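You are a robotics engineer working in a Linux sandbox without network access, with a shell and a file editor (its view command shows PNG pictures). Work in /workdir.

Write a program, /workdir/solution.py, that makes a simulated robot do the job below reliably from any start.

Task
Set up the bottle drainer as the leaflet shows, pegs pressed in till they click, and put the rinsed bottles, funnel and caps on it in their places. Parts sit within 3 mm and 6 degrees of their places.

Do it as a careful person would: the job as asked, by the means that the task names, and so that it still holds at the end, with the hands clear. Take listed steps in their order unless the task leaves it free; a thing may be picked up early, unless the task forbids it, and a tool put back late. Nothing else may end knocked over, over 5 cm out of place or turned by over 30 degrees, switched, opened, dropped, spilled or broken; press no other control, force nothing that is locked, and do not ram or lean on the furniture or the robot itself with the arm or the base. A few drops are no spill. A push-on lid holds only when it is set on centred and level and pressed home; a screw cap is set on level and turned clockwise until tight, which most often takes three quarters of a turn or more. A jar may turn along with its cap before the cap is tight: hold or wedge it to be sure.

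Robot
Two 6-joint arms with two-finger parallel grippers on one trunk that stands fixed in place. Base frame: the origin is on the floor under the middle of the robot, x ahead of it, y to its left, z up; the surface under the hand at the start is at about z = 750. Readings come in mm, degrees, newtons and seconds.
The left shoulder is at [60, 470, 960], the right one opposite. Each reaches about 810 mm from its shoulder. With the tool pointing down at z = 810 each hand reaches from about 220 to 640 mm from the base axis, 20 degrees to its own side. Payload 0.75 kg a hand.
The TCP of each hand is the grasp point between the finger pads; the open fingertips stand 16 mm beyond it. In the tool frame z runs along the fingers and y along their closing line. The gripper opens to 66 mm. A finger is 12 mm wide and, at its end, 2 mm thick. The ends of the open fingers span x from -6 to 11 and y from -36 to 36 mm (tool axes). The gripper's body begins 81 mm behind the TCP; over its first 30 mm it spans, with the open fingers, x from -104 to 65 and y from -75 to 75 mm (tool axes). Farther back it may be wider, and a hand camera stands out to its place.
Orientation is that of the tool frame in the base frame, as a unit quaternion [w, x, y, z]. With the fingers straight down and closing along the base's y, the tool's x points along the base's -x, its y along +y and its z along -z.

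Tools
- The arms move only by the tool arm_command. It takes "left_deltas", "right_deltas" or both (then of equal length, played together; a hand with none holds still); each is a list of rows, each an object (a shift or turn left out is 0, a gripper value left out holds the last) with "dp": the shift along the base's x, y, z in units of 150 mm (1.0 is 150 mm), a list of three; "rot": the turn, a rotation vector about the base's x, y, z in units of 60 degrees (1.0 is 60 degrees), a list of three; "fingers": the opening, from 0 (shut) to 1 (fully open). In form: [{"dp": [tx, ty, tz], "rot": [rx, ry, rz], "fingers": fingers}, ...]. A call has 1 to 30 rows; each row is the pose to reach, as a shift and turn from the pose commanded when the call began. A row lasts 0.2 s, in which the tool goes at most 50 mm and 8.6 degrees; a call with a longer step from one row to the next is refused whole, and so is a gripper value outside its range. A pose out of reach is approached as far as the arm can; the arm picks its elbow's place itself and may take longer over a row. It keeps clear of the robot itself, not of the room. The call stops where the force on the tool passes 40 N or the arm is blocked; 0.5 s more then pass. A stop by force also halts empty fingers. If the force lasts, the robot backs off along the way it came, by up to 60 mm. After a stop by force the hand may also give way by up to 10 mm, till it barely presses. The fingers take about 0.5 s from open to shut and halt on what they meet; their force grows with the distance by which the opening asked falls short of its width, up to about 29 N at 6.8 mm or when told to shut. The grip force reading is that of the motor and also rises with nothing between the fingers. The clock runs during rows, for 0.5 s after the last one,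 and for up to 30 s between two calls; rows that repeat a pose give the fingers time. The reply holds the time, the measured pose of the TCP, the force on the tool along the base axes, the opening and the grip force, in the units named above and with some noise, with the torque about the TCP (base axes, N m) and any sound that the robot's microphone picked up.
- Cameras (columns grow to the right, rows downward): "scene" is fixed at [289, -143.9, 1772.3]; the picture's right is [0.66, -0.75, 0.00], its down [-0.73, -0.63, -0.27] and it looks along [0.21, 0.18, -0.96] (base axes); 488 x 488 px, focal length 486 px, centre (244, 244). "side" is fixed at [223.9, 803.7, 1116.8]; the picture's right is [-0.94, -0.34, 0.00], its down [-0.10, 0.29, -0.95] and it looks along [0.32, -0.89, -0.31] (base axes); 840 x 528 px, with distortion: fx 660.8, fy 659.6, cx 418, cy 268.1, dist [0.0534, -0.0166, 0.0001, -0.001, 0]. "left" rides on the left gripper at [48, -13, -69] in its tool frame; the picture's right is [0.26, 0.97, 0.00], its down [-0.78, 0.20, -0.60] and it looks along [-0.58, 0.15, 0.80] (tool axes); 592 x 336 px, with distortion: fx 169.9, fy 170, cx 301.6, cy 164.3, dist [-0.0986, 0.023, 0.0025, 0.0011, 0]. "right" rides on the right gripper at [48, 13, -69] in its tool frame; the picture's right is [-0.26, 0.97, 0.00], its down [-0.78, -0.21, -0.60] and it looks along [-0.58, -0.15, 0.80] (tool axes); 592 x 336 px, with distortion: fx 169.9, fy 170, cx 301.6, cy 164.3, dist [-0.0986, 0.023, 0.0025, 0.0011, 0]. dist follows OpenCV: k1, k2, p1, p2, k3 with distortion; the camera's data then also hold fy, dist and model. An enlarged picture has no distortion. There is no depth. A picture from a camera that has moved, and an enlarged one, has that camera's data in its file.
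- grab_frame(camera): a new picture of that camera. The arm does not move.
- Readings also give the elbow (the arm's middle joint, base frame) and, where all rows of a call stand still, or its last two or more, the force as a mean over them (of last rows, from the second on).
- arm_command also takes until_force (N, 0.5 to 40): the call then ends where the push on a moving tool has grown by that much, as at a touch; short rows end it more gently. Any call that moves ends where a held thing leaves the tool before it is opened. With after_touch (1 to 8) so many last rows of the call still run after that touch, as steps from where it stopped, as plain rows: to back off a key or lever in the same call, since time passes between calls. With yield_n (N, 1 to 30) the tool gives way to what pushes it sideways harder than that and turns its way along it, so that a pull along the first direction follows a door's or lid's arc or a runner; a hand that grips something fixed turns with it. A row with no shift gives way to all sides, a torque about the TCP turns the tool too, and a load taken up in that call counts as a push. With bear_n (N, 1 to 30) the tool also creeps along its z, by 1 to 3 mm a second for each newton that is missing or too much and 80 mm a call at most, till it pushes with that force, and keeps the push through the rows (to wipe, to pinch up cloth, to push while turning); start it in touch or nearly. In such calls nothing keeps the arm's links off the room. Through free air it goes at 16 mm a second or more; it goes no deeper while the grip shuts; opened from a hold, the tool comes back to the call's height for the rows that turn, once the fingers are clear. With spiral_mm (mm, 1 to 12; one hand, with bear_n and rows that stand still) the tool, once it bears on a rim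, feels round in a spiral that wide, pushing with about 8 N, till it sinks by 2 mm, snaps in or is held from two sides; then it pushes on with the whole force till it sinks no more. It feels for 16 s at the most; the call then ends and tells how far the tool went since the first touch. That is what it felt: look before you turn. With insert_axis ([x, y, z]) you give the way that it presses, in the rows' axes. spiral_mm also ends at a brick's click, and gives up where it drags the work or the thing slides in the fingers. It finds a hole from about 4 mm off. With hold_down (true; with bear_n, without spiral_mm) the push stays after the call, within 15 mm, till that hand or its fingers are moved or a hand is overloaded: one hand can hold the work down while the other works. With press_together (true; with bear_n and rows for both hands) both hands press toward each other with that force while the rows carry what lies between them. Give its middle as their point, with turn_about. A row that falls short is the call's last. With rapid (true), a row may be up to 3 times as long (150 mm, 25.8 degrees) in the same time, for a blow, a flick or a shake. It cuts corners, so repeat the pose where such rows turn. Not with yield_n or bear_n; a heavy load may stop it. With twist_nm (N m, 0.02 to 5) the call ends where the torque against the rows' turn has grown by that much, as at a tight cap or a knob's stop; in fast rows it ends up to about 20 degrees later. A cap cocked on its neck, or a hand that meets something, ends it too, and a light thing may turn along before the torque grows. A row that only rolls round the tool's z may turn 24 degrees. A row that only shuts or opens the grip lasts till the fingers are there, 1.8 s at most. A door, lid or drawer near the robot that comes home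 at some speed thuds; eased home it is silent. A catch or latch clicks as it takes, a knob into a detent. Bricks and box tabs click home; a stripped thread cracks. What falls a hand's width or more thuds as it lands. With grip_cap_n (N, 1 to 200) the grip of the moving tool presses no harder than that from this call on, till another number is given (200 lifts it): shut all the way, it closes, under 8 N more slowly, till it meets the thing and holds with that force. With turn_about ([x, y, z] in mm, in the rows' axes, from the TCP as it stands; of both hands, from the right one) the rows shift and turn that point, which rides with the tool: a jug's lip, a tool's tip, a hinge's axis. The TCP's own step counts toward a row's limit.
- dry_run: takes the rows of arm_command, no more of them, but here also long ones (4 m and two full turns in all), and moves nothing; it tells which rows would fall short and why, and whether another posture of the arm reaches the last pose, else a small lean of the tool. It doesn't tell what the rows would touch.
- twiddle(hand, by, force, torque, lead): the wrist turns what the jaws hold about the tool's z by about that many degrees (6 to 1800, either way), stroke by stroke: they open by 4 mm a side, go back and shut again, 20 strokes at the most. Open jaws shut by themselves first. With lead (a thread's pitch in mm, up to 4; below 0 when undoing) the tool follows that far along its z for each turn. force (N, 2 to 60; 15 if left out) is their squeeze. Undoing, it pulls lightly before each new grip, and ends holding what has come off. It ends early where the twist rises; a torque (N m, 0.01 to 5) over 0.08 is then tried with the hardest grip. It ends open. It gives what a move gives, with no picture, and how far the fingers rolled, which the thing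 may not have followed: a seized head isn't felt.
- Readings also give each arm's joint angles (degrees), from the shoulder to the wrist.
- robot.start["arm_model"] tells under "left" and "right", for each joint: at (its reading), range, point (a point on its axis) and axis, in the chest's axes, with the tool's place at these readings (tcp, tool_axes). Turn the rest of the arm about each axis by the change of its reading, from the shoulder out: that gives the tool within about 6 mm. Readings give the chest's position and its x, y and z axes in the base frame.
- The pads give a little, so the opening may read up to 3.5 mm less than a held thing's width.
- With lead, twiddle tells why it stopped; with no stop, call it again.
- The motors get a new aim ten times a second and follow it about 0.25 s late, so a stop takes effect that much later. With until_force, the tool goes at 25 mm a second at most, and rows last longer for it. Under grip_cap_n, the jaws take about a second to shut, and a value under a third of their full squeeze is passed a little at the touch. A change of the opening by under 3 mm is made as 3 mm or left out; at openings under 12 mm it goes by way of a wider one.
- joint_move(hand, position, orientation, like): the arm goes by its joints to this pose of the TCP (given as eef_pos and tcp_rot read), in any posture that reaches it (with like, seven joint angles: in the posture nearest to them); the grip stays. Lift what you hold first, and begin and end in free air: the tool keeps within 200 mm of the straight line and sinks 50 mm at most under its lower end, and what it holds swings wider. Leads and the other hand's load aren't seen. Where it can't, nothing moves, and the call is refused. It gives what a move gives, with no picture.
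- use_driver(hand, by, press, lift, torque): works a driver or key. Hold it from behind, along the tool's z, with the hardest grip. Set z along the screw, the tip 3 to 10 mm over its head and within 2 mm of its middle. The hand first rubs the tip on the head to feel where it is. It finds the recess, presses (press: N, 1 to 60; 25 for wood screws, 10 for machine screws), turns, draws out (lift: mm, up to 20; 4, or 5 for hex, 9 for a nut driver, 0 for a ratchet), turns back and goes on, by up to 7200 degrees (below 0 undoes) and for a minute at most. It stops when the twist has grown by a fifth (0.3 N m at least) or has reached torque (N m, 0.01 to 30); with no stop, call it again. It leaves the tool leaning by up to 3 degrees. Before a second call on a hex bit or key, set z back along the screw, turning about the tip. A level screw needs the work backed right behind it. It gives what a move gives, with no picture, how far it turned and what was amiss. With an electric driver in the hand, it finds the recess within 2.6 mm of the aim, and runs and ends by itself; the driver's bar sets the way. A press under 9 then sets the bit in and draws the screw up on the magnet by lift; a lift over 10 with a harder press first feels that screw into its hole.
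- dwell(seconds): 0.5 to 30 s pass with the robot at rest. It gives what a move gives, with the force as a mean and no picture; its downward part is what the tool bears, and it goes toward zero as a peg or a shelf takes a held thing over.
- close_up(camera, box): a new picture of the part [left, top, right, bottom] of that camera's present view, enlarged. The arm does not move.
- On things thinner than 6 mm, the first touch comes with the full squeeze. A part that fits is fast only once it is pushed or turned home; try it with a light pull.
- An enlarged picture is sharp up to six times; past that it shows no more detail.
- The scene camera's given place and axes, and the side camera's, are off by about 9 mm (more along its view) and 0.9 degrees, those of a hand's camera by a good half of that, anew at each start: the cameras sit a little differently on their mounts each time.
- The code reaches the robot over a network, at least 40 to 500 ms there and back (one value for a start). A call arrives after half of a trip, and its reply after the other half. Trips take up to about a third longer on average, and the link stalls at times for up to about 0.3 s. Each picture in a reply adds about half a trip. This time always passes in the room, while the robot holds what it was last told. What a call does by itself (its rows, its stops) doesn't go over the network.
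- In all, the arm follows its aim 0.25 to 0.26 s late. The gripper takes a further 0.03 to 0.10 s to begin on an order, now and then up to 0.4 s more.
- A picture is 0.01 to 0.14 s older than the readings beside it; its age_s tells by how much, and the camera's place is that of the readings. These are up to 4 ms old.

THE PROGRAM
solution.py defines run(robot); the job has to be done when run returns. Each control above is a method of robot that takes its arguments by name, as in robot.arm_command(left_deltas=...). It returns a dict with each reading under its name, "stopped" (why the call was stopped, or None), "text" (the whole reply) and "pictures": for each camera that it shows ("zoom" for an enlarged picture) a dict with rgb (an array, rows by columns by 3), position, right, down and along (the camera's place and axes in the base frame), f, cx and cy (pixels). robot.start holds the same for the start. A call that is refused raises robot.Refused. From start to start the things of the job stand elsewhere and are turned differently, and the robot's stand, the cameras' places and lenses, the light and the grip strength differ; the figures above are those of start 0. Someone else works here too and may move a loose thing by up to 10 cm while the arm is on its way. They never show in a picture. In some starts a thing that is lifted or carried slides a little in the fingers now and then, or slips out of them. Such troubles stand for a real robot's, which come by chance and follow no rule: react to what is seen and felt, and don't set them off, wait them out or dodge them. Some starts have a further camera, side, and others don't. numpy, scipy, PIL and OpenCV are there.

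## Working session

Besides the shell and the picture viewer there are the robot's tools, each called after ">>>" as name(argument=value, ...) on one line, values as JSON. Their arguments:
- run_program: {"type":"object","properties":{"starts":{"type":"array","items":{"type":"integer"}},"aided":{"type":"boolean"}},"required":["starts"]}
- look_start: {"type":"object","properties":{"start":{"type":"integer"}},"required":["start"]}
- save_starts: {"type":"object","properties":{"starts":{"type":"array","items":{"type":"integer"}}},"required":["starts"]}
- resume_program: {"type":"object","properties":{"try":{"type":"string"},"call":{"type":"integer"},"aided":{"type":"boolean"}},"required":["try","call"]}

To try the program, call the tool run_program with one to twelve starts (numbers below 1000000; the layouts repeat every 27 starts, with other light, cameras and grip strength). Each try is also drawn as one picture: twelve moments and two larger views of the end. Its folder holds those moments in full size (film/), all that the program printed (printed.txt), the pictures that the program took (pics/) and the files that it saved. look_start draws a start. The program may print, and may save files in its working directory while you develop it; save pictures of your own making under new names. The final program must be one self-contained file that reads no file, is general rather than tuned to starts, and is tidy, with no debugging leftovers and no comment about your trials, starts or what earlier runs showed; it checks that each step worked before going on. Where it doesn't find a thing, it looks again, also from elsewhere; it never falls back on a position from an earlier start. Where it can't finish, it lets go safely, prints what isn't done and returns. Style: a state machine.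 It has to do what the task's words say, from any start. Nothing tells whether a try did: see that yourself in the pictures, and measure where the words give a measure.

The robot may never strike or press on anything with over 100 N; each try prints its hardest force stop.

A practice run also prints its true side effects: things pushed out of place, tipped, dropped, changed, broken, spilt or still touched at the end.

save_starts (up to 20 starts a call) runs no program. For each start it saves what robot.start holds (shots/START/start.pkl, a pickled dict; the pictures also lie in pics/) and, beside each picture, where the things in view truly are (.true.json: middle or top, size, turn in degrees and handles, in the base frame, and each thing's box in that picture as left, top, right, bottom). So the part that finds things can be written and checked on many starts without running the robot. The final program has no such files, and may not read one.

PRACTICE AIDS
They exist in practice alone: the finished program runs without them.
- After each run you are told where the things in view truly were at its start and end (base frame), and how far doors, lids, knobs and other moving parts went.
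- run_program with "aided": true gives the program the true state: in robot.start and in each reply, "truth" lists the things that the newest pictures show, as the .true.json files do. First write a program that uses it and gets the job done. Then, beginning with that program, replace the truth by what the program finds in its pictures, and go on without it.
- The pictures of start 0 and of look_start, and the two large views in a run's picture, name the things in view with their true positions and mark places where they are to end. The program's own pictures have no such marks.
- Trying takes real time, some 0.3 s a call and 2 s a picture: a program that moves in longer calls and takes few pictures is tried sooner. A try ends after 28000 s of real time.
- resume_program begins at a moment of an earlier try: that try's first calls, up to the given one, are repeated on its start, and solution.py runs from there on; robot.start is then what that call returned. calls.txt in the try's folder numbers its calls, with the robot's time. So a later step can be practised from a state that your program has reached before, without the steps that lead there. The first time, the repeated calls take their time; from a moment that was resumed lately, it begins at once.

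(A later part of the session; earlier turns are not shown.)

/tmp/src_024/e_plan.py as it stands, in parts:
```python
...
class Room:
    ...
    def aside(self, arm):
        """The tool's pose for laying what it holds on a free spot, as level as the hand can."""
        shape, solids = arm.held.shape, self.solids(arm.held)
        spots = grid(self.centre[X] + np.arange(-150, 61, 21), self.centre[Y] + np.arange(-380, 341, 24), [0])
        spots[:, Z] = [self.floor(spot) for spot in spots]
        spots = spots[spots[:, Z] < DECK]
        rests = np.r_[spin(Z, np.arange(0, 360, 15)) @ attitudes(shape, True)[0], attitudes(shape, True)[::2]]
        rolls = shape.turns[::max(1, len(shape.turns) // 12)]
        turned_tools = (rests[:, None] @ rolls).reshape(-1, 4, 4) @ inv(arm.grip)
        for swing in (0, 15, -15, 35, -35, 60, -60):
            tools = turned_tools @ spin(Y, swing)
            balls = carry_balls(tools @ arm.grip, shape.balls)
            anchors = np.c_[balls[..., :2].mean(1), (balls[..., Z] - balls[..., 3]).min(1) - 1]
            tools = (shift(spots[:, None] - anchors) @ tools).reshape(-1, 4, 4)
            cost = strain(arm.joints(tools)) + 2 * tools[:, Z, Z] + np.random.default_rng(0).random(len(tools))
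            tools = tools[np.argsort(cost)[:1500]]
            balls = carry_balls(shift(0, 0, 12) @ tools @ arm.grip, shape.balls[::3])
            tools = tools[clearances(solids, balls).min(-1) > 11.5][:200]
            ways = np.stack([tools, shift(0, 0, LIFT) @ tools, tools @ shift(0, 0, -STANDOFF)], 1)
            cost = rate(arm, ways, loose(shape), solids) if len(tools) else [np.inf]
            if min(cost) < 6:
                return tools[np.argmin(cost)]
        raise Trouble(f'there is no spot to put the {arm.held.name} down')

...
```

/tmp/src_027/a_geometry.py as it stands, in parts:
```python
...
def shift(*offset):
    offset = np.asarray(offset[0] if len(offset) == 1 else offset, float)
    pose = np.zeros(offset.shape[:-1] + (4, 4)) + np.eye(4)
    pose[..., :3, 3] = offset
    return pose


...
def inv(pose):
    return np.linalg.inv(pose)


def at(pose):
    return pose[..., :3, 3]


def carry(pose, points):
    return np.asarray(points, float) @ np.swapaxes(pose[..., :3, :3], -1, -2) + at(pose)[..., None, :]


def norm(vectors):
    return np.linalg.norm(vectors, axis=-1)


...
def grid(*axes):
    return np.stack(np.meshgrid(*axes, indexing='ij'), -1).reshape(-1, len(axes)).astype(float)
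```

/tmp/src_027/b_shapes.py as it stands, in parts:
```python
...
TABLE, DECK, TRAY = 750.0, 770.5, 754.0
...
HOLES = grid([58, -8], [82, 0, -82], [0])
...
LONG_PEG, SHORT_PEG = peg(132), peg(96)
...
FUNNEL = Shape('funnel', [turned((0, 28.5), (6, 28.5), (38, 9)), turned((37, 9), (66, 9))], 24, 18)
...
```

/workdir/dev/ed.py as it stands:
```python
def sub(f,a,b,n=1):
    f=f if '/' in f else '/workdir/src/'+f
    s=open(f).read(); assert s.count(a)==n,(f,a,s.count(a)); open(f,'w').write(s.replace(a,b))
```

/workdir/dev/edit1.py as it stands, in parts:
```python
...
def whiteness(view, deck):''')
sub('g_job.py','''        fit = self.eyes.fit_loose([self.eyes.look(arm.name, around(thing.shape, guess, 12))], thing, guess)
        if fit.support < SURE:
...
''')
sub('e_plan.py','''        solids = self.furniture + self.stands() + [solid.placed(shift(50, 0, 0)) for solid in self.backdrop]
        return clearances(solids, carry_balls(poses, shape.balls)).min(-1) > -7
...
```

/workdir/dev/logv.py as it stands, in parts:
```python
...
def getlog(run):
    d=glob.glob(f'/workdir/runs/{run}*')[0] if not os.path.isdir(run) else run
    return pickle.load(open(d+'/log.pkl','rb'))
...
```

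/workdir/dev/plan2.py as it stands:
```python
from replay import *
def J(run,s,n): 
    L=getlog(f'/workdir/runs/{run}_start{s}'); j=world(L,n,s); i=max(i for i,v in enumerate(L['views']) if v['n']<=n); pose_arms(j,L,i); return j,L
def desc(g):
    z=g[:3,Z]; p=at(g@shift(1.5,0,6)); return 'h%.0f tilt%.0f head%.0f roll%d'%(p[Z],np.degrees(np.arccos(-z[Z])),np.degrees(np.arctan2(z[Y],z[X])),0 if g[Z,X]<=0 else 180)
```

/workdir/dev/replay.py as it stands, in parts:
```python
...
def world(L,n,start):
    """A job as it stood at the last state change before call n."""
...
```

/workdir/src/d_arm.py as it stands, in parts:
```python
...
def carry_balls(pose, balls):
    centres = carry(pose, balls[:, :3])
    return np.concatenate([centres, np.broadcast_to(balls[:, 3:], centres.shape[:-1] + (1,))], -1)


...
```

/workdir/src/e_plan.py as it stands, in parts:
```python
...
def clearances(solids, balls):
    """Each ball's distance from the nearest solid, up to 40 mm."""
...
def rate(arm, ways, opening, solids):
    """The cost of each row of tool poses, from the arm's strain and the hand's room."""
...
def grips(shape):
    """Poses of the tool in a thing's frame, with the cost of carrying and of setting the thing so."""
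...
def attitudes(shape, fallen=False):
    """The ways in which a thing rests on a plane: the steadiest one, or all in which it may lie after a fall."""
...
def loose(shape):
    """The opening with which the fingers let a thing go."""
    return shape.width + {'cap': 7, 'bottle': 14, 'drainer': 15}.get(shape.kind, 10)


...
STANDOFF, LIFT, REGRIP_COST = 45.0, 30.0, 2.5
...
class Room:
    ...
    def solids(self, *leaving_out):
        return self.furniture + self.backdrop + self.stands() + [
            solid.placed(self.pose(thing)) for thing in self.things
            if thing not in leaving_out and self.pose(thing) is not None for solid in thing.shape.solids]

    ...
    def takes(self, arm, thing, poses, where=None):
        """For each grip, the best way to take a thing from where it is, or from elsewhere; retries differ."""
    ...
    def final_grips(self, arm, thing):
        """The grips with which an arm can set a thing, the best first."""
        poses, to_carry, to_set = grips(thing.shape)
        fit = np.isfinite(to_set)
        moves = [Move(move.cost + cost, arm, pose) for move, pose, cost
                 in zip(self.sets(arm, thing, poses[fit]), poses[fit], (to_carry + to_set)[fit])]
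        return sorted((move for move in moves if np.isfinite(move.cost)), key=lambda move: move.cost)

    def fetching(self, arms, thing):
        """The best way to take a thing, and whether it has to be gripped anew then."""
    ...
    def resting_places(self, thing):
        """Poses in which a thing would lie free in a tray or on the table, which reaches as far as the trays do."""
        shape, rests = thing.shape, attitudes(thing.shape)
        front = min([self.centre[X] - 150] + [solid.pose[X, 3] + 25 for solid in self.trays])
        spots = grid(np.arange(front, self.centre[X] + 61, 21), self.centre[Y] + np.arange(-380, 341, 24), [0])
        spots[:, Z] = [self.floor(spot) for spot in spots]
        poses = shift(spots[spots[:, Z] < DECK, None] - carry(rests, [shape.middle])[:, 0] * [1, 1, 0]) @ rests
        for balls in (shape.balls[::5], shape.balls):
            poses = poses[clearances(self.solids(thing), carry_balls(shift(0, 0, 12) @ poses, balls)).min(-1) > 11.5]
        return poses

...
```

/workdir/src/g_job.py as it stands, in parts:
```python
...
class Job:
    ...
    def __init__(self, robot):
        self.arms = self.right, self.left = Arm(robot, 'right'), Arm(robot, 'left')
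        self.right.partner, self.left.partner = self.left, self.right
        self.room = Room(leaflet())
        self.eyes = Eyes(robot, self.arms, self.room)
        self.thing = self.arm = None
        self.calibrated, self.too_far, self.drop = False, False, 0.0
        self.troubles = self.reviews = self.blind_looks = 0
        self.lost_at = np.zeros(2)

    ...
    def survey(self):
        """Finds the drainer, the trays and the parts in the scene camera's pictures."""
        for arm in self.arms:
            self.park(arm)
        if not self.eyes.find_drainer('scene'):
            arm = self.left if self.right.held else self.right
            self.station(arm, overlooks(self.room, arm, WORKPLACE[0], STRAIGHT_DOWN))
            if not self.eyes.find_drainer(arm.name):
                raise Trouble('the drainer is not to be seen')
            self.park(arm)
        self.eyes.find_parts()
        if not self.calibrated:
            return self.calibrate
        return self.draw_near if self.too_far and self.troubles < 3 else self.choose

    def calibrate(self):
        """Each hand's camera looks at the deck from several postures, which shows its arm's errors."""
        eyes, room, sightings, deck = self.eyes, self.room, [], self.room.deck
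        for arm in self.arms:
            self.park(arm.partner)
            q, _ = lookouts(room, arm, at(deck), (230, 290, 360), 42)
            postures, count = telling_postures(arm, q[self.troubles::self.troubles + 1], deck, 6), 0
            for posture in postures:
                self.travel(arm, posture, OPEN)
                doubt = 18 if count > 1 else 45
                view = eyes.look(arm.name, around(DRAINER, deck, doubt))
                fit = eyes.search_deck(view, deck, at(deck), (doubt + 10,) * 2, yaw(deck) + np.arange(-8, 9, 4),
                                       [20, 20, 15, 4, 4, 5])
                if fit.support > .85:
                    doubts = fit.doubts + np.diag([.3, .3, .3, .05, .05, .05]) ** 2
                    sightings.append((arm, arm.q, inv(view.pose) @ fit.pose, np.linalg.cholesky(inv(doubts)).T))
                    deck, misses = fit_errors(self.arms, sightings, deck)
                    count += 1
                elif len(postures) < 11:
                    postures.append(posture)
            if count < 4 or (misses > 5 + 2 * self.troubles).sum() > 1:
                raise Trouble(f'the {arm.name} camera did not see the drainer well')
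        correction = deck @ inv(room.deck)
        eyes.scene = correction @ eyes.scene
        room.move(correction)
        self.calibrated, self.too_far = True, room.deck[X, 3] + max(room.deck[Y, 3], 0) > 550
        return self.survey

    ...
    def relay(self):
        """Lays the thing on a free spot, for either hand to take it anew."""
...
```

```bash
cd /workdir/dev; export OMP_NUM_THREADS=1 OPENBLAS_NUM_THREADS=1; grep -n "too_far" *.py ../src/*; cat > x.py <<'EOF'
from ed import sub
sub('g_job.py',"""        self.calibrated, self.too_far, self.drop = False, False, 0.0""","""        self.calibrated, self.too_far, self.drop = False, True, 0.0""")
sub('g_job.py',"""        return self.draw_near if self.too_far and self.troubles < 3 else self.choose""","""        self.too_far &= self.room.deck[X, 3] + max(self.room.deck[Y, 3], 0) > 550 and self.troubles < 4
        return self.draw_near if self.too_far else self.choose""")
sub('g_job.py',"""        self.calibrated, self.too_far = True, room.deck[X, 3] + max(room.deck[Y, 3], 0) > 550
""","""        self.calibrated = True
""")
EOF
python x.py; python build.py; cat > e14.py <<'EOF'
from plan2 import *
import time
L=getlog('035_start150')
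n=[k for k,s in L['states'].items() if s['state']=='relay'][0]
j=world(L,n+1,150); a=j.left; R=j.room; t=j.thing
for x in j.arms: x.q=[c for c in L['calls'] if c['n']<=n and c['h']==x.name][-1]['q']
print([ (x.name,[round(m.cost,1) for m in R.final_grips(x,t)[:4]]) for x in j.arms])
for tries in range(3):
    t0=time.time(); t.tries=tries; a.held=t; t.pose=None
    tool,t.pose=R.relay(a); a.held=None; t.relayed=True
    m,p=R.fetching(j.arms,t); print((at(t.pose)-at(R.deck)).round(),(at(t.pose)[:2]).round(),m.cost,m.arm.name,desc(m.grip),p,time.time()-t0)
EOF
python e14.py; sed -n 150,210p ../src/b_shapes.py
```

```text
../src/g_job.py:24:        self.calibrated, self.too_far, self.drop = False, False, 0.0
../src/g_job.py:154:        return self.draw_near if self.too_far and self.troubles < 3 else self.choose
../src/g_job.py:181:        self.calibrated, self.too_far = True, room.deck[X, 3] + max(room.deck[Y, 3], 0) > 550
../src/g_job.py:197:        self.too_far = False
2096 lines
[('right', [np.float64(0.8), np.float64(1.6), np.float64(1.6), np.float64(1.7)]), ('left', [np.float64(15.0), np.float64(16.2), np.float64(17.3), np.float64(17.5)])]
[ 60. 198. -16.] [562.  94.] 9.295117149953045 left h60 tilt40 head0 roll180 True 3.9640841484069824
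[ 60. 198. -16.] [562.  94.] 9.295117149953045 left h60 tilt40 head0 roll180 True 3.6573050022125244
[ 60. 198. -16.] [562.  94.] 9.30397262552938 left h49 tilt30 head15 roll0 True 3.952104330062866


HOLES = grid([58, -8], [82, 0, -82], [0])
STUDS = [88.0, 44.0, 0.0, -44.0, -88.0]
TROUGH_X, TROUGH_DEPTH, RAIL_HEIGHT = -70.0, 8.0, 16.0
DRAINER = Shape('drainer', [Slab(98.2, 128.2, 0, 5)], 1, 11, deck_marks())
LONG_PEG, SHORT_PEG = peg(132), peg(96)
BIG_BOTTLE, SMALL_BOTTLE = bottle(121, 34.4, 48), bottle(85, 31.4, 40)
FUNNEL = Shape('funnel', [turned((0, 28.5), (6, 28.5), (38, 9)), turned((37, 9), (66, 9))], 24, 18)
CAP = Shape('cap', [turned((0, 14.7), (16.5, 14.7), (18, 13.3))], 24, 29.5, ring_marks([0, 0, 18], 13.3, 1, 56))
RAIL = Shape('rail', [Slab(16.8, 109.8, 0, RAIL_HEIGHT, whole=True)]
             + [turned((16, 7), (26, 7), (29, 5), y=y) for y in STUDS], 2, 14, rail_marks())
HOLDER = Shape('holder', [Slab(13, 118, -16, 0)], 2)
PARTS_TRAY = Shape('tray', [Slab(104, 131, -12, 0)], 2)
BOTTLE_TRAY = Shape('tray', [Slab(154, 123, -12, 0)], 2)
TRAY_RIM, HOLDER_TOP, MOUTH_HEIGHT = 766.0, 770.0, 14.0


class Thing:
    """A part of the job.

    place is where it belongs on the deck, on top of base, and seat where it was put there. While it is loose,
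    pose is where it lies, and slot a peg's spot along the holder.
    """

    def __init__(self, name, shape, colour, place, base=None):
        self.name, self.shape, self.colour, self.place, self.base = name, shape, colour, place, base
        self.pose = self.seat = self.slot = None
        self.done = self.clicked = self.relayed = self.fallen = False
        self.tries = 0

    def miss(self):
        """How far the seat is from the place, in mm and in degrees."""
        off = inv(self.place) @ self.seat
        ends = np.outer([0, self.shape.top], [0, 0, 1])
        turn = np.degrees(np.arccos(min(off[Z, Z], 1)))
        if not self.shape.round:
            turn = norm(untwist(off @ self.shape.turns)[:, 3:]).min()
        return norm(carry(off, ends) - ends).max(), turn

    def within(self, limits):
        return bool(np.less(self.miss(), limits).all())


def leaflet():
    """The parts in the order of the leaflet."""
    sides = 'left', 'middle', 'right'
    back = [Thing(f'{side} long peg', LONG_PEG, 'teal', shift(hole)) for side, hole in zip(sides, HOLES[:3])]
    front = [Thing(f'{side} short peg', SHORT_PEG, 'grey', shift(hole)) for side, hole in zip(sides, HOLES[3:])]
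    for k, thing in enumerate(back + front):
        thing.slot = 100.0 - 40 * k
    rail = Thing('cap rail', RAIL, 'teal', shift(TROUGH_X, 0, -TROUGH_DEPTH))
    things = back + [rail] + front + [Thing('funnel', FUNNEL, 'red', back[1].place, back[1])]
    for colour, shape, base in (('green', BIG_BOTTLE, back[2]), ('pink', BIG_BOTTLE, back[0]),
                                ('purple', SMALL_BOTTLE, front[1]), ('orange', SMALL_BOTTLE, front[0]),
                                ('yellow', SMALL_BOTTLE, front[2])):
        things.append(Thing(f'{colour} bottle', shape, colour, base.place @ shift(0, 0, MOUTH_HEIGHT), base))
    return things + [Thing(f'cap {k + 1}', CAP, 'pale', rail.place @ shift(0, y, RAIL_HEIGHT), rail)
                     for k, y in enumerate(STUDS)]
```

```bash
cd /workdir/dev; export OMP_NUM_THREADS=1 OPENBLAS_NUM_THREADS=1; ls ../runs | cut -d_ -f1 | uniq -c | tr '\n' ' '; cat > e15.py <<'EOF'
from plan2 import *
import os
for d in sorted(glob.glob('/workdir/runs/0[23]*')):
    if not os.path.exists(d+'/log.pkl'): continue
    try: L=getlog(d)
    except Exception as e: continue
    last=None; out=[]
    for v in L['views']:
        dd=[t for t in v.get('truth') or [] if t['name']=='bottle drainer']
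        if dd:
            now=np.r_[dd[0]['centre'][:2],dd[0]['yaw']]
            if last is not None and norm(now-last)>6:
                ks=sorted(k for k in L['states'] if k<=v['n']); st=[(L['states'][k]['state'],L['states'][k]['thing']) for k in ks[-2:]]
                out.append((v['n'],last.round().tolist(),now.round().tolist(),st))
            last=now
    if out: print(d[14:],out)
EOF
timeout 500 python e15.py | cut -c1-330
```

```text
      1 003       1 004       1 006       2 007       2 008       1 009       1 010       1 011       1 012       1 013       2 014       1 015       3 016       1 017      12 018      12 019       1 020      12 021       1 022       1 023      12 024       1 025      12 026      12 027      12 028      12 031       6 032       6 033      12 034      12 035 021_start70 [(50, [513.0, 52.0, -91.0], [480.0, 47.0, -92.0], [('draw_near', None), ('survey', None)])]
024_start103 [(51, [557.0, -48.0, -88.0], [520.0, -53.0, -88.0], [('draw_near', None), ('survey', None)])]
024_start81 [(48, [557.0, 4.0, -94.0], [521.0, 2.0, -95.0], [('draw_near', None), ('survey', None)])]
026_start100 [(52, [599.0, -36.0, -89.0], [561.0, -42.0, -90.0], [('draw_near', None), ('survey', None)])]
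026_start103 [(51, [557.0, -48.0, -88.0], [520.0, -54.0, -88.0], [('draw_near', None), ('survey', None)])]
026_start81 [(49, [557.0, 4.0, -94.0], [521.0, 1.0, -95.0], [('draw_near', None), ('survey', None)])]
026_start96 [(48, [591.0, -105.0, -92.0], [553.0, -108.0, -93.0], [('draw_near', None), ('survey', None)])]
028_start123 [(49, [591.0, -105.0, -92.0], [551.0, -107.0, -92.0], [('draw_near', None), ('survey', None)])]
028_start124 [(49, [513.0, 52.0, -91.0], [479.0, 46.0, -92.0], [('draw_near', None), ('survey', None)])]
028_start126 [(616, [395.0, -150.0, -90.0], [395.0, -12.0, -77.0], [('align', 'cap 3'), ('recover', 'cap 3')]), (624, [395.0, -12.0, -77.0], [397.0, -5.0, -77.0], [('align', 'cap 3'), ('recover', 'cap 3')]), (834, [397.0, -5.0, -77.0], [413.0, 1.0, -73.0], [('fetch', 'cap 4'), ('align', 'cap 4')])]
028_start127 [(47, [599.0, -36.0, -89.0], [561.0, -40.0, -89.0], [('draw_near', None), ('survey', None)])]
028_start130 [(49, [557.0, -48.0, -88.0], [520.0, -55.0, -89.0], [('draw_near', None), ('survey', None)])]
034_start135 [(48, [557.0, 4.0, -94.0], [521.0, 2.0, -95.0], [('draw_near', None), ('survey', None)])]
034_start154 [(57, [599.0, -36.0, -89.0], [562.0, -42.0, -90.0], [('draw_near', None), ('survey', None)])]
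035_start150 [(51, [591.0, -105.0, -92.0], [542.0, -99.0, -84.0], [('draw_near', None), ('recover', None)]), (69, [542.0, -99.0, -84.0], [503.0, -106.0, -84.0], [('draw_near', None), ('survey', None)])]
035_start151 [(55, [513.0, 52.0, -91.0], [480.0, 47.0, -92.0], [('draw_near', None), ('survey', None)])]
```

```bash
cd /workdir/dev; export OMP_NUM_THREADS=1 OPENBLAS_NUM_THREADS=1; (timeout 400 python sim.py 15 2>&1 | tail -4 | cut -c1-250) & (timeout 400 python sim.py 1003 2>&1 | tail -4 | cut -c1-250); wait; cat all.py; cat hooks.py | head -80
```

```text
SIM grasp cap 5 [ 0.48  0.77 14.04]
SIM set cap 5 [ 0.27 -0.59  2.96] yaw 147.6 tilt 1.2
The drainer is set up and loaded.
SIM end: time 1008 calls 619 cpu 105; unplaced []
SIM grasp cap 5 [-0.28 -0.41 13.48]
SIM set cap 5 [0.14 0.18 3.07] yaw -44.9 tilt 2.9
Not done: funnel
SIM end: time 1186 calls 735 cpu 112; unplaced ['funnel']
run=dev(machine)
# ---- development hooks
import pickle,time,traceback,os
np.set_printoptions(precision=2,suppress=True,linewidth=200)
class G: fits=[]; views=[]; calls=[]; job=None; t=0; n=0; truth={}; resume=None; lines=[]; summary=[]; most=14; loud=False
G.drop=0; G.plan=None; G.state=None
def inject(name,kw):
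    j=G.job
    if not G.drop or name!='arm_command' or not j or not j.arm or not j.arm.held or G.state not in('align','hand_over','relay'): return False
    if G.plan is None:
        rng=np.random.default_rng(int(abs(j.left.robot.start['left_eef_pos'][0])*10)+G.seed)
        G.plan={t.name:int(rng.integers(0,24)) for t in j.room.things if rng.random()<G.drop*G.kinds.get(t.shape.kind,1)}
    rows=kw.get(j.arm.name+'_deltas'); t=j.arm.held.name
    if rows is None or t not in G.plan or 'fingers' in rows[0]: return False
    if G.plan[t]>=len(rows): G.plan[t]-=len(rows); return False
    k=G.plan.pop(t); del rows[k+2:]
    for r in rows[k:]: r['fingers']=min(1,(j.arm.held.shape.width+14)/66)
    G.summary.append(f'{G.n} DROP {t}'); return True
class Spy:
    def __init__(s,r): s.r=r; s.start=r.start; s.Refused=r.Refused
    def __getattr__(s,name):
        def call(**kw):
            G.n+=1; cut=inject(name,kw); r=getattr(s.r,name)(**kw); G.t=r.get('time',G.t)
            if cut: r=dict(r,stopped='INJECTED drop')
            if r.get('truth'): G.truth=r['truth']
            if name in('arm_command','joint_move'):
                extra=[l for l in r['text'].split('\n') if not l.startswith(('left','right','time','chest'))]
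                if any(extra): say('  reply:',' | '.join(extra))
            else: G.pic=r.get('pictures')
            return r
        return call
def say(*a):
    G.lines.append('[%d %.0f] '%(G.n,G.t)+' '.join(map(str,a)))
    if G.loud or os.environ.get('LOUD'): print(G.lines[-1],flush=True)
_look=Eyes.look
def look(s,camera,*a,**k):
    v=_look(s,camera,*a,**k); v.id=len(G.views)
    G.views.append(dict(n=G.n,camera=camera,jpg=cv2.imencode('.png',v.raw)[1],lens=v.lens,q={h:x.q.copy() for h,x in s.arms.items()},opening={h:x.opening for h,x in s.arms.items()},truth=G.truth,pose=v.pose.copy()))
    return v
Eyes.look=look
_fit=Fit.__init__
def fit(s,views,shape,colour,guess,spread,about=None,reach=6.,squeeze=np.eye(4),floor=0.):
    _fit(s,views,shape,colour,guess,spread,about,reach,squeeze,floor)
    name=[k for k,v in globals().items() if v is shape][0]
    G.fits.append(dict(n=G.n,views=[(v.id,v.pose.copy(),cv2.imencode('.png',np.minimum(v.clear,65535).clip(0).astype(np.uint16))[1],G.job.eyes.white[v.camera].copy()) for v in views],shape=name,colour=colour,guess=guess,spread=spread,about=about,reach=reach,floor=floor,doubts=[v.doubt for v in views],squeeze=squeeze,far=s.last,pose=s.pose,support=s.support,seen=s.seen))
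    say('    fit#%d'%(len(G.fits)-1),name,colour,[v.camera for v in views],'sup %.2f/%d'%(s.support,s.seen),change(guess@shift(shape.middle),s.pose@shift(shape.middle)).round(1))
Fit.__init__=fit
_send=Arm.send
def send(s,path,opening=None,**k):
    a0=s.aim.copy(); _send(s,path,opening,**k)
    G.calls.append(dict(n=G.n,t=G.t,h=s.name,path=np.array(path),a0=a0,aim=s.aim.copy(),q=s.q.copy(),way=s.way.copy(),trim=s.trim.copy(),opening=s.opening,held=s.held and s.held.name,F=s.reply[s.name+'_ft_force'],M=s.reply[s.name+'_wrist_torque'],who=traceback.extract_stack()[-2].name))
Arm.send=send
_settle=Arm.settle
def settle(s,tool,*a,**k):
    n=G.n; _settle(s,tool,*a,**k); say('    settle',s.name,G.n-n,'err',change(tool,s.tool()),'q',s.q.round(0))
Arm.settle=settle
def state_of(j):
    return dict(arms={a.name:{k:getattr(a,k) for k in('errors','mount','aim','way','trim','grip')}|{'held':a.held and a.held.name,'engaged':a.engaged is not None} for a in j.arms},
      deck=j.room.deck,centre=j.room.centre,solids={k:[(s.pose,s.half,s.radius) for s in getattr(j.room,k)] for k in('backdrop','trays')},
      things={t.name:(t.pose,t.seat,t.slot,t.done,t.tries,t.clicked) for t in j.room.things},flags={t.name:(t.relayed,t.fallen) for t in j.room.things},scene=j.eyes.scene,white=dict(j.eyes.white),thing=j.thing and j.thing.name,arm=j.arm and j.arm.name,
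      extra={k:v for k,v in vars(j).items() if isinstance(v,(np.ndarray,float,int))})
def restore(j,st):
    for a in j.arms:
        d=dict(st['arms'][a.name]); h=d.pop('held'); vars(a).update(d); a.errors=np.r_[a.errors,np.zeros(17-len(a.errors))]; a.held=h and thing(h); a.engaged=thing(st['thing']).shape if a.engaged else None
    j.room.deck=st['deck']; j.room.centre=st['centre']; j.eyes.scene=st['scene']; j.eyes.white=st['white']; vars(j).update(st['extra'])
    for k,v in st['solids'].items(): setattr(j.room,k,[Solid(*s) for s in v])
    for t in j.room.things: t.pose,t.seat,t.slot,t.done,t.tries,t.clicked=st["things"][t.name]
    for t in j.room.things: t.relayed,t.fallen=st.get('flags',{}).get(t.name,(False,False))
    j.thing=st['thing'] and thing(st['thing']); j.arm=st['arm'] and getattr(j,st['arm'])
STATES={}
def mark(name):
    STATES[G.n]=pickle.loads(pickle.dumps(dict(state_of(G.job),state=name)))
def dump(): pickle.dump(dict(views=G.views,fits=G.fits,calls=G.calls,states=STATES),open('log.pkl','wb'))
def thing(name): return [t for t in G.job.room.things if t.name==name][0]
def desc(g):
    z=g[:3,Z]; p=at(g@shift(1.5,0,6)); return 'h%.0f tilt%.0f head%.0f roll%d'%(p[Z],np.degrees(np.arccos(-z[Z])),np.degrees(np.arctan2(z[Y],z[X])),0 if g[Z,X]<=0 else 180)
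def machine(j,stop=None):
    state=getattr(j,G.resume[1]['state']) if G.resume else j.start
    while state:
        name=G.state=state.__name__; mark(name)
        if stop and stop(j,name): break
```

```bash
cd /workdir/dev; export OMP_NUM_THREADS=1 OPENBLAS_NUM_THREADS=1; (LOUD=1 timeout 400 python sim.py 15 > /tmp/s15.txt 2>&1) & (LOUD=1 timeout 400 python sim.py 1003 > /tmp/s1003.txt 2>&1); wait; tail -1 /tmp/s15.txt /tmp/s1003.txt 2>/dev/null || tail -n1 /tmp/s15.txt /tmp/s1003.txt; grep -n -i -E "funnel|draw" /tmp/s15.txt | cut -c1-200 | head -40; cat sim.py | head -120
```

```text
==> /tmp/s15.txt <==
SIM end: time 1186 calls 735 cpu 114; unplaced ['funnel']

==> /tmp/s1003.txt <==
SIM end: time 1008 calls 619 cpu 105; unplaced []
29:SIM grasp funnel [-0.52  0.67 59.46]
30:SIM dropped funnel [566.34  91.68 786.71]
31:SIM grasp funnel [-0.1   1.41 62.87]
32:SIM dropped funnel [566.62  90.64 783.9 ]
33:SIM grasp funnel [-0.12  1.05 51.99]
34:SIM dropped funnel [566.44  90.54 784.21]
35:SIM grasp funnel [-1.17  2.87 60.87]
36:SIM dropped funnel [567.16  89.09 785.6 ]
37:SIM grasp funnel [-0.07  1.63 51.28]
38:SIM dropped funnel [566.46  89.99 784.76]
39:SIM grasp funnel [-3.12 -0.23 60.88]
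40:SIM dropped funnel [567.05  89.2  785.22]
41:SIM grasp funnel [-1.01  2.6  60.15]
42:SIM dropped funnel [567.33  89.59 786.46]
43:SIM grasp funnel [-1.67  2.06 50.67]
44:SIM dropped funnel [568.7   91.13 785.05]
70:Not done: funnel
71:SIM end: time 1186 calls 735 cpu 114; unplaced ['funnel']
"""Kinematic stand-in for the simulator, for logic tests: python sim.py START (runs ../solution.py)"""
import sys,os,pickle,numpy as np,cv2,time
sys.path.insert(0,'/workdir/dev')
from fake import *
COL=dict(teal=(.25,.6,.61),green=(.33,.56,.29),orange=(.9,.5,.25),pink=(.85,.53,.62),purple=(.51,.37,.65),yellow=(.9,.75,.25),red=(.5,.17,.15),white=(1,1,1),pale=(1,1,1),grey=(.5,.5,.52))
class Refused(Exception): pass
class Sim:
    Refused=Refused
    def __init__(s,start,events=()):
        st=load(start); s.start=st; s.rng=np.random.default_rng(start); s.room=Room(leaflet()); tr=truth(start)
        for k in range(27,2000000,27):
            if len(tr)>=16: break
        fill(s.room,tr); s.t=0; s.n=0; s.events=dict(events)
        f=[t for t in s.room.things if t.name=='funnel'][0].pose
        for t in s.room.things:
            if t.pose is None:
                off={'pink':(-8,149,17),'green':(-8,74,17),'yellow':(-163,149,15.5),'orange':(-163,74,15.5),'purple':(-163,-1,15.5)}.get(t.colour)
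                rail=s.room.things[3].pose
                t.pose=f@shift(*off)@spin(Y,-90)@shift(0,0,-t.shape.top/2) if off else max([rail@shift(-66,y,0) for y in(96,48,0,-48,-96)],key=lambda p:min([norm(at(p)-at(o.pose)) for o in s.room.things if o.shape is CAP and o.pose is not None]+[99]))
        s.tray=level(s.room.things[3].pose,TRAY_RIM)@shift(-7,0,0); s.dark=level(f,TRAY_RIM)@shift(-78,75,0); s.holder=level(s.room.things[3].pose,770)@shift(62,0,0)
        s.arms={h:Arm(s,h) for h in('left','right')}
        for a in s.arms.values(): a.errors=s.rng.normal(size=17)*ARM_FREEDOM*.6; a.cmd=a.shoulder@links(a.q)[-1]
        s.scene=camera_pose(st['pictures']['scene'])@twist(s.rng.normal(size=6)*[4,4,7,.5,.5,.5]); s.clicked=set(); s.deckgrip=None
    def reply(s,stopped=None,text=''):
        r=dict(stopped=stopped,time=s.t,text=text)
        for h,a in s.arms.items():
            T=a.shoulder@links(a.q)[-1]
            r.update({h+'_eef_pos':list(at(T)+s.rng.normal(size=3)*.1),h+'_tcp_rot':list(np.roll(Rotation.from_matrix(T[:3,:3]).as_quat(),1).round(3)),h+'_opening':a.opening,h+'_joint angles':list(np.insert(a.q*[-a.side,1,1,-a.side,1,-a.side],2,0).round(1)),h+'_ft_force':[0,0,0],h+'_wrist_torque':[0,0,0],h+'_finger_force':0})
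        return r
    def step(s,a,T,fingers):
        qc=angles(inv(a.shoulder)@T); text=''
        if not np.isfinite(qc).all(): print('SIM out of reach',a.name); return ''
        sg,bd=give(a.q); mid=qc+sg; q=np.clip(a.q,mid-bd*.9,mid+bd*.9); t=a.held
        if t and t.shape.kind in('peg','rail'):
            rel=lambda q: at(inv(s.room.deck@t.place)@a.tool(q)@a.grip)
            if norm(rel(a.q)[:2])<6 and rel(q)[Z]<0:
                deep=-rel(q)[Z]; q=a.q+(q-a.q)*0; q=a.joints(shift(0,0,-rel(a.q)[Z]+.01)@a.tool())
                if deep>14 and t.shape.kind=='peg' and t.name not in s.clicked: s.clicked.add(t.name); text='heard: snap'; print('SIM click',t.name,rel(q))
        a.q=q
        if s.deckgrip and s.deckgrip[0] is a: s.room.deck=level(a.tool()@s.deckgrip[1],DECK)
        if t: t.pose=a.tool()@a.grip
        if fingers is not None:
            want=fingers*OPEN
            if (t and want>t.shape.width):
                a.held=None
                if not any(b.held is t for b in s.arms.values()): s.land(t)
            if s.deckgrip and s.deckgrip[0] is a and want>10: s.deckgrip=None
            if not a.held and want<a.opening:
                for o in s.room.things:
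                    p=at(inv(s.room.pose(o))@a.tool()@shift(1.5,0,6))
                    if norm(p[:2])<7 and 0<p[Z]<o.shape.top+2 and want<o.shape.width<a.opening+1:
                        o.pose,o.seat=s.room.pose(o),None; a.held,a.grip=o,inv(a.tool())@o.pose; print('SIM grasp',o.name,p)
                p=at(inv(s.room.deck)@a.tool()@shift(1.5,0,12))
                if abs(p[X]+93)<6 and abs(p[Y])<100 and p[Z]<5 and want<10: s.deckgrip=(a,inv(a.tool())@s.room.deck)
            a.opening=a.held.shape.width-1.5 if a.held else 9 if s.deckgrip and s.deckgrip[0] is a else want
        g=clearances(s.room.solids(*[b.held for b in s.arms.values()]),a.balls(load=False,opening=a.opening+3)).min()
        o=gap_between(s.arms['left'].balls(load=False),s.arms['right'].balls(load=False))
        if (g<-1 and not s.deckgrip) or o<2: print('SIM COLLISION',a.name,s.n,round(g,1),round(o,1),at(a.tool()))
        return text
    def land(s,t):
        for o in s.room.things:
            rel=inv(s.room.deck@o.place)@t.pose
            if o.shape is t.shape and norm(at(rel)[:2])<6 and at(rel)[Z]<60 and rel[Z,Z]>.9:
                t.seat=o.place@level(rel,0); print('SIM set',t.name,at(rel),'yaw %.1f tilt %.1f'%(yaw(rel),np.degrees(np.arccos(rel[Z,Z])))); return
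        c=carry(t.pose,[t.shape.middle])[0]; R=shift(0,0,TABLE)@attitudes(t.shape)[0] if t.shape.kind!='peg' else shift(0,0,TABLE+6.5)@spin(Z,40)@spin(Y,-90)
        m=carry(R,[t.shape.middle])[0]; t.pose=shift(c[X]-m[X],c[Y]-m[Y],0)@R; print('SIM dropped',t.name,c)
    def arm_command(s,**k):
        h='left' if 'left_deltas' in k else 'right'; a=s.arms[h]; rows=k[h+'_deltas']; C=last=a.cmd; text=''; s.n+=1
        assert 1<=len(rows)<=30
        for r in rows:
            T=moved(C,np.r_[np.array(r['dp'])*150,np.array(r['rot'])*60]); d=change(last,T); last=T
            assert norm(d[:3])<=50 and norm(d[3:])<=8.6,d
            text+=s.step(a,T,r.get('fingers')); s.t+=.2
        a.cmd=T; s.t+=.8
        if s.n in s.events: s.events[s.n](s)
        return s.reply(text=text)
    def joint_move(s,hand,position,orientation,like):
        a=s.arms[hand]; T=shift(position); T[:3,:3]=Rotation.from_quat(np.roll(orientation,-1)).as_matrix(); a.cmd=T; s.step(a,T,None); s.t+=2.5; return s.reply()
    def render(s,cam,box):
        p={k:v for k,v in s.start['pictures'][cam].items() if k not in('dist','rgb')}; H,W=s.start['pictures'][cam]['rgb'].shape[:2]
        if box is not None:
            assert box[0]>=0 and box[1]>=0 and box[2]<=W and box[3]<=H,box
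            z=W/(box[2]-box[0]); p.update(f=p['f']*z,fy=p['f']*z,cx=(p['cx']-box[0])*z,cy=(p['cy']-box[1])*z)
        big=dict(p,f=p['f']*2,fy=p.get('fy',p['f'])*2,cx=p['cx']*2,cy=p['cy']*2,rgb=np.zeros((2*H,2*W,3),np.uint8))
        v=View(big,s.scene if cam=='scene' else s.arms[cam].camera(),1); im=v.raw; im[:]=np.array([.65,.44,.19])*210
        def hull(P,c):
            u,d=v.project(P)
            if (d>12).sum()>2: cv2.fillConvexPoly(im,cv2.convexHull(np.round(u[d>12]*16).astype(np.int32)),tuple(np.array(c)*210.),shift=4)
        D=s.room.deck; hull(carry(s.tray,PARTS_TRAY.corners),(.35,.48,.73)); hull(carry(s.dark,BOTTLE_TRAY.corners),(.25,.25,.26)); hull(carry(s.holder,HOLDER.corners),(.25,.25,.26))
        hull(carry(D,np.r_[DRAINER.corners,DRAINER.corners-[0,0,25]]),(.5,.44,.4)); hull(carry(D,DRAINER.corners),(1,1,1)); a=np.arange(48)*np.pi/24; ring=np.c_[np.cos(a),np.sin(a),0*a]
        for h in HOLES:
            for r,c in((10.2,.45),(8,1),(4.4,.3)): hull(carry(D,h+r*ring),(c,)*3)
        for y in np.outer([1,-1],[27.8,41,54.2]).ravel(): hull(carry(D,grid(np.linspace(-39,87,20),[y-2,y+2],[0])),(.68,)*3)
        items=[(carry(s.room.pose(t),pc.corners),COL[t.colour] if t.shape is not CAP or cam=='scene' else(.8,.8,.8),t.shape is RAIL) for t in s.room.things for pc in t.shape.pieces]
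        sph=grid([-1,0,1],[-1,0,1],[-1,0,1]); sph=sph[norm(sph)>0]; sph/=norm(sph)[:,None]
        items+=[(b[:3]+b[3]*sph,(.2,.2,.2),False) for x in s.arms.values() for b in x.balls(load=False) if norm(b[:3]-at(v.pose))>b[3]+25]
        for P,c,low in sorted(items,key=lambda i:-norm(i[0].mean(0)-at(v.pose))-150*i[2]): hull(P,c)
        p['rgb']=np.clip(cv2.GaussianBlur(cv2.resize(im,(W,H),interpolation=cv2.INTER_AREA),(0,0),.7)+s.rng.normal(size=(H,W,3))*2,0,255).astype(np.uint8); s.t+=.4; s.n+=1
        return p
    def grab_frame(s,camera): return dict(pictures={camera:s.render(camera,None)})
    def close_up(s,camera,box): return dict(pictures={'zoom':s.render(camera,box)})
if __name__=='__main__':
    import importlib.util
    os.makedirs('/tmp/simrun',exist_ok=True); os.chdir('/tmp/simrun')
    spec=importlib.util.spec_from_file_location('solution','/workdir/solution.py'); m=importlib.util.module_from_spec(spec); spec.loader.exec_module(m)
    s=Sim(int(sys.argv[1])); t=time.time(); m.run(s)
    print('SIM end: time %.0f calls %d cpu %.0f; unplaced'%(s.t,s.n,time.time()-t),[t.name for t in s.room.things if t.seat is None])
    if '-e' in sys.argv:
        for a in s.arms.values(): print(a.name,a.errors)
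```

```bash
cd /workdir/dev; export OMP_NUM_THREADS=1 OPENBLAS_NUM_THREADS=1; cat plan4.py; for r in 028_start123 026_start96 028_start127 034_start154; do echo $r; grep -v "fit#" ../runs/$r/trace.txt | sed -n '/== fetch funnel/,/== fetch .*bottle/p' | grep -E "==|plan" | cut -c1-120 | head -8; done; cat > e16.py <<'EOF'
from plan2 import *
for run,s in (('028',123),('026',96),('034',154)):
    L=getlog(f'{run}_start{s}')
    ks=sorted(L['states'])
    for a,b in zip(ks,ks[1:]):
        if L['states'][a]['state']=='relay': st=L['states'][b]; print(run,s,st['thing'],at(st['things']['funnel'][0]).round(),at(st['deck']).round(),st['centre'].round())
EOF
python e16.py
```

```text
from plan3 import *
def one(s):
    j=setup(s); R=j.room; out=[]; t0=time.time(); notes=''
    for t in R.things:
        R.allot(t)
        try:
            m,p=R.fetching(j.arms,t); o='%.0f%s'%(m.cost,m.arm.name[0])
            if p:
                j.arm,j.thing=m.arm,t; m.arm.held,m.arm.grip=t,inv(m.grip); t.pose=None
                if j.passing()==j.relay:
                    t1=time.time(); tool,t.pose=R.relay(m.arm); t1=time.time()-t1; m.arm.held=None; t.relayed=True
                    m2,p2=R.fetching(j.arms,t); o+='T'
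                    notes+=' | %s %s up%.2f %.1f%s%s %.0fs'%(t.name[:6],(carry(t.pose,[t.shape.middle])[0]-at(R.deck)).round(),t.pose[Z,Z],m2.cost,m2.arm.name[0],'+'*int(p2),t1)
                else:
                    o+='+'; first=Move(0,m.arm,m.grip); pose,grip=R.meeting(t,first,second_grips(t.shape,first,R.final_grips(m.arm.partner,t))[:8]); notes+=' '+str(carry(pose,[t.shape.middle])[0].round().astype(int))
                m.arm.held=None
            out.append(o)
        except Trouble as e: out.append('XX'); notes+=str(e)
        t.seat,t.pose,t.slot=t.place,None,None
    return '%2d (%3.0f,%4.0f) '%(s,*at(R.deck)[:2])+' '.join('%-3s'%o for o in out)+notes
if __name__=='__main__':
    with mp.Pool(2) as p: print('\n'.join(p.map(one,[int(a) for a in sys.argv[1:]] or range(27),1)))
028_start123
[347 462] == fetch funnel  cpu 30
[347 462]     plan cost 4.4 left h60 tilt60 head0 roll0 passing
[353 474] == relay funnel left h59 tilt60 head0 roll0 cpu 31
[360 496] == fetch funnel  cpu 34
[360 496]     plan cost 9.2 right h60 tilt60 head120 roll0 
[368 518] == align funnel right h61 tilt60 head120 roll0 cpu 37
[378 529] == lower funnel right h61 tilt60 head0 roll0 cpu 38
[381 536] == set_down funnel right h61 tilt60 head0 roll0 cpu 38
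026_start96
[252 392] == fetch funnel  cpu 24
[252 392]     plan cost 4.4 left h60 tilt60 head0 roll0 passing
[259 408] == relay funnel left h60 tilt60 head0 roll0 cpu 25
[264 420] == fetch funnel  cpu 27
[264 420]     plan cost 9.4 right h60 tilt50 head30 roll0 
[271 441] == align funnel right h59 tilt50 head30 roll0 cpu 29
[280 454] == lower funnel right h60 tilt50 head-0 roll0 cpu 30
[283 461] == set_down funnel right h60 tilt50 head-0 roll0 cpu 30
028_start127
[313 500] == fetch funnel  cpu 36
[313 500]     plan cost 6.9 left h60 tilt50 head15 roll0 passing
[319 514] == relay funnel left h60 tilt50 head15 roll0 cpu 37
[326 536] == fetch funnel  cpu 40
[326 536]     plan cost 12.8 left h60 tilt60 head135 roll0 passing
[333 552] == relay funnel left h60 tilt60 head135 roll0 cpu 41
[338 565] == fetch funnel  cpu 43
[338 565]     plan cost 12.9 left h60 tilt40 head120 roll0 passing
034_start154
[322 481] == fetch funnel  cpu 47
[322 481]     plan cost 6.7 left h60 tilt50 head15 roll0 passing
[329 497] == relay funnel left h59 tilt50 head15 roll0 cpu 48
[336 520] == fetch funnel  cpu 52
[336 520]     plan cost 4.2 right h60 tilt50 head-105 roll0 
[343 536] == align funnel right h61 tilt50 head-105 roll0 cpu 53
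[352 547] == lower funnel right h62 tilt50 head30 roll0 cpu 54
[355 554] == set_down funnel right h62 tilt50 head30 roll0 cpu 54
028 123 funnel [545.  94. 754.] [ 550. -104.  770.] [ 590. -102.]
026 96 funnel [545.  95. 754.] [ 552. -105.  770.] [ 590. -101.]
034 154 funnel [392.  -6. 750.] [563. -39. 770.] [598. -34.]
```

View /workdir/runs/035_start150/film/06_479s.png

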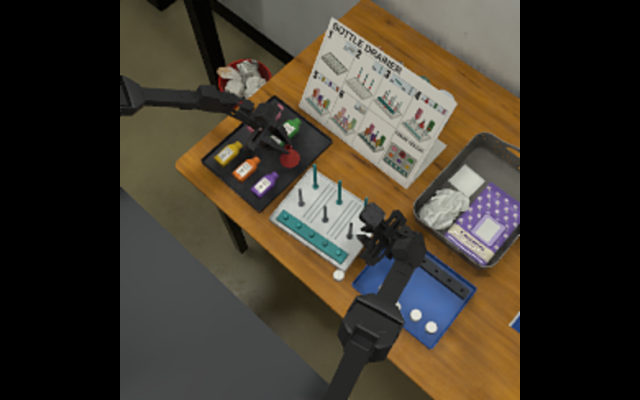

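```bash
cd /workdir/dev; export OMP_NUM_THREADS=1 OPENBLAS_NUM_THREADS=1; cat plan3.py | head -40; cat > x.py <<'EOF'
from ed import sub
sub('e_plan.py','''        """Poses in which a thing would lie free in a tray or on the table, which reaches as far as the trays do."""
''','''        """Poses in which a thing would lie free in a tray or on the table, which reaches as far as the trays do.

        The funnel may also wait on the deck, between the two rows of pegs.
        """
''')
sub('e_plan.py','''        poses = shift(spots[spots[:, Z] < DECK, None] - carry(rests, [shape.middle])[:, 0] * [1, 1, 0]) @ rests
''','''        spots = spots[spots[:, Z] < DECK]
        if shape is FUNNEL:
            spots = np.r_[spots, carry(self.deck, grid([HOLES[:, X].mean()], [-41, 41], [0]))]
        poses = shift(spots[:, None] - carry(rests, [shape.middle])[:, 0] * [1, 1, 0]) @ rests
''')
EOF
python x.py; python build.py; python e14.py; timeout 500 python plan4.py 15 19
```

```text
"""plans every layout from the truth; prints costs"""
from plan2 import *
from fake import *
import multiprocessing as mp
def setup(s):
    r=Stub(); r.start=load(s); j=Job(r); tr=truth(s); fill(j.room,tr); R=j.room
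    f=[t for t in R.things if t.name=='funnel'][0].pose; rail=R.things[3].pose
    for t in R.things:
        if t.pose is None:
            off={'pink':(-8,149,17),'green':(-8,74,17),'yellow':(-163,149,15.5),'orange':(-163,74,15.5),'purple':(-163,-1,15.5)}.get(t.colour)
            t.pose=f@shift(*off)@spin(Y,-90)@shift(0,0,-t.shape.top/2) if off else max([rail@shift(-66,y,0) for y in(96,48,0,-48,-96)],key=lambda p:min([norm(at(p)-at(o.pose)) for o in R.things if o.shape is CAP and o.pose is not None]+[99]))
    if R.deck[0,3]+max(0,R.deck[1,3])>550: R.deck=R.deck@shift(-36,0,0)
    for a in j.arms: a.q=j.parking(a)
    return j
def one(s):
    j=setup(s); R=j.room; out=[]; t0=time.time()
    for t in R.things:
        R.allot(t)
        try: m,p=R.fetching(j.arms,t); out.append('%.0f%s%s'%(m.cost,m.arm.name[0],'+'*int(p)))
        except Trouble: out.append('XX')
        t.seat,t.pose,t.slot=t.place,None,None
    return '%2d (%3.0f,%4.0f) '%(s,*at(R.deck)[:2])+' '.join('%-4s'%o for o in out)+' %.0fs'%(time.time()-t0)
if __name__=='__main__':
    print(' '*14+' '.join('%-4s'%(t.name[:1]+t.name.split()[1][:1] if 'peg' in t.name else t.name.replace('cap ','')[:4]) for t in leaflet()))
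    with mp.Pool(2) as p: print('\n'.join(p.map(one,[int(a) for a in sys.argv[1:]] or range(27),1)))
2102 lines
[('right', [np.float64(0.8), np.float64(1.6), np.float64(1.6), np.float64(1.7)]), ('left', [np.float64(15.0), np.float64(16.2), np.float64(17.3), np.float64(17.5)])]
[ 60. 198. -16.] [562.  94.] 9.295117149953045 left h60 tilt40 head0 roll180 True 3.924227714538574
[ 60. 198. -16.] [562.  94.] 9.295117149953045 left h60 tilt40 head0 roll180 True 3.897231340408325
[ 60. 198. -16.] [562.  94.] 9.30397262552938 left h49 tilt30 head15 roll0 True 3.736814498901367
15 (555,-104) 1r  0r  0r  0r  0r  0r  0r  4lT 6l+ 5l+ 4l+ 4l+ 4l+ 1r  1r  1r  1r  0r  | funnel [-135.   99.   12.] up1.00 1.9r 2s [ 431    0 1010] [ 431    0 1010] [ 491    0 1010] [ 431    0 1010] [ 431    0 1010]
19 (563, -37) 3r+ 1r  0r  1r  1r  0r  0r  7lT 5l+ 3l  4l+ 3l  4l+ 2r  1r  1r  1r  0r  [ 439    0 1010] | funnel [-180.   29.   12.] up1.00 4.3r 3s [ 439    0 1010] [ 439    0 1010] [ 439    0 1010]
```

```bash
cd /workdir/dev; export OMP_NUM_THREADS=1 OPENBLAS_NUM_THREADS=1; cat > e17.py <<'EOF'
from plan2 import *
L=getlog('035_start150')
n=[k for k,s in L['states'].items() if s['state']=='relay'][0]
j=world(L,n+1,150); a=j.left; R=j.room; t=j.thing; a.held=t; t.pose=None
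P=R.resting_places(t); print(len(P),[at(p).round() for p in P if p[Z,3]>765])
print(attitudes(FUNNEL)[0].round(1), LONG_PEG.top, SHORT_PEG.top, LONG_PEG.corners[:,Z].min())
finals=R.final_grips(j.right,t)
for name,rest in (('mid+',R.deck@shift(25,41,0)),('mid-',R.deck@shift(25,-41,0)),('front',R.deck@shift(-18,41,0)),('peg',R.deck@shift(-8,82,0)),('pegm',R.deck@shift(-8,0,0))):
    print(name,'gap',clearances(R.solids(t),carry_balls(shift(0,0,12)@rest,FUNNEL.balls)).min().round(1))
    tools=rest@FUNNEL.turns@inv(a.grip)
    ways=np.stack([tools,shift(0,0,LIFT)@tools,tools@shift(0,0,-STANDOFF)],1)
    print('  set',np.sort(rate(a,ways,loose(FUNNEL),R.solids(t)))[:4].round(1))
    print('  take',[round(m.cost+R.takes(m.arm,t,m.grip[None],rest)[0].cost,1) for m in finals[:10]])
    poses,tc,ts=grips(FUNNEL); print('  anyleft',sorted(round(m.cost,1) for m in R.takes(a,t,poses,rest))[:5])
EOF
python e17.py
```

```text
25 [array([ 532., -141.,  770.]), array([523., -60., 770.])]
[[1. 0. 0. 0.]
 [0. 1. 0. 0.]
 [0. 0. 1. 0.]
 [0. 0. 0. 1.]] 132.0 96.0 -12.0
mid+ gap 12.0
  set [17.7  inf  inf  inf]
  take [np.float64(2.1), np.float64(3.3), np.float64(11.3), np.float64(3.9), np.float64(3.6), np.float64(3.6), np.float64(inf), np.float64(4.6), np.float64(5.7), np.float64(5.0)]
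  anyleft [np.float64(1.5), np.float64(1.8), np.float64(1.8), np.float64(1.9), np.float64(2.1)]
mid- gap 12.0
  set [inf inf inf inf]
  take [np.float64(1.4), np.float64(3.0), np.float64(7.2), np.float64(2.8), np.float64(3.1), np.float64(2.8), np.float64(inf), np.float64(4.0), np.float64(4.9), np.float64(4.3)]
  anyleft [np.float64(inf), np.float64(inf), np.float64(inf), np.float64(inf), np.float64(inf)]
front gap 9.2
  set [ 0.8  1.7 11.5  inf]
  take [np.float64(0.9), np.float64(2.5), np.float64(1.7), np.float64(1.7), np.float64(2.5), np.float64(2.1), np.float64(3.3), np.float64(3.1), np.float64(2.7), np.float64(3.0)]
  anyleft [np.float64(0.6), np.float64(0.8), np.float64(0.9), np.float64(0.9), np.float64(1.0)]
peg gap -4.5
  set [0.1 0.1 0.2 0.3]
  take [np.float64(0.8), np.float64(1.7), np.float64(1.6), np.float64(1.7), np.float64(2.0), np.float64(2.1), np.float64(2.4), np.float64(2.7), np.float64(2.7), np.float64(3.0)]
  anyleft [np.float64(0.0), np.float64(0.0), np.float64(0.0), np.float64(0.0), np.float64(0.0)]
pegm gap -4.6
  set [1.5 3.5 inf inf]
  take [np.float64(0.8), np.float64(1.7), np.float64(1.7), np.float64(1.7), np.float64(2.0), np.float64(2.1), np.float64(2.4), np.float64(2.7), np.float64(2.7), np.float64(3.0)]
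  anyleft [np.float64(0.8), np.float64(1.1), np.float64(1.2), np.float64(1.3), np.float64(1.5)]
```

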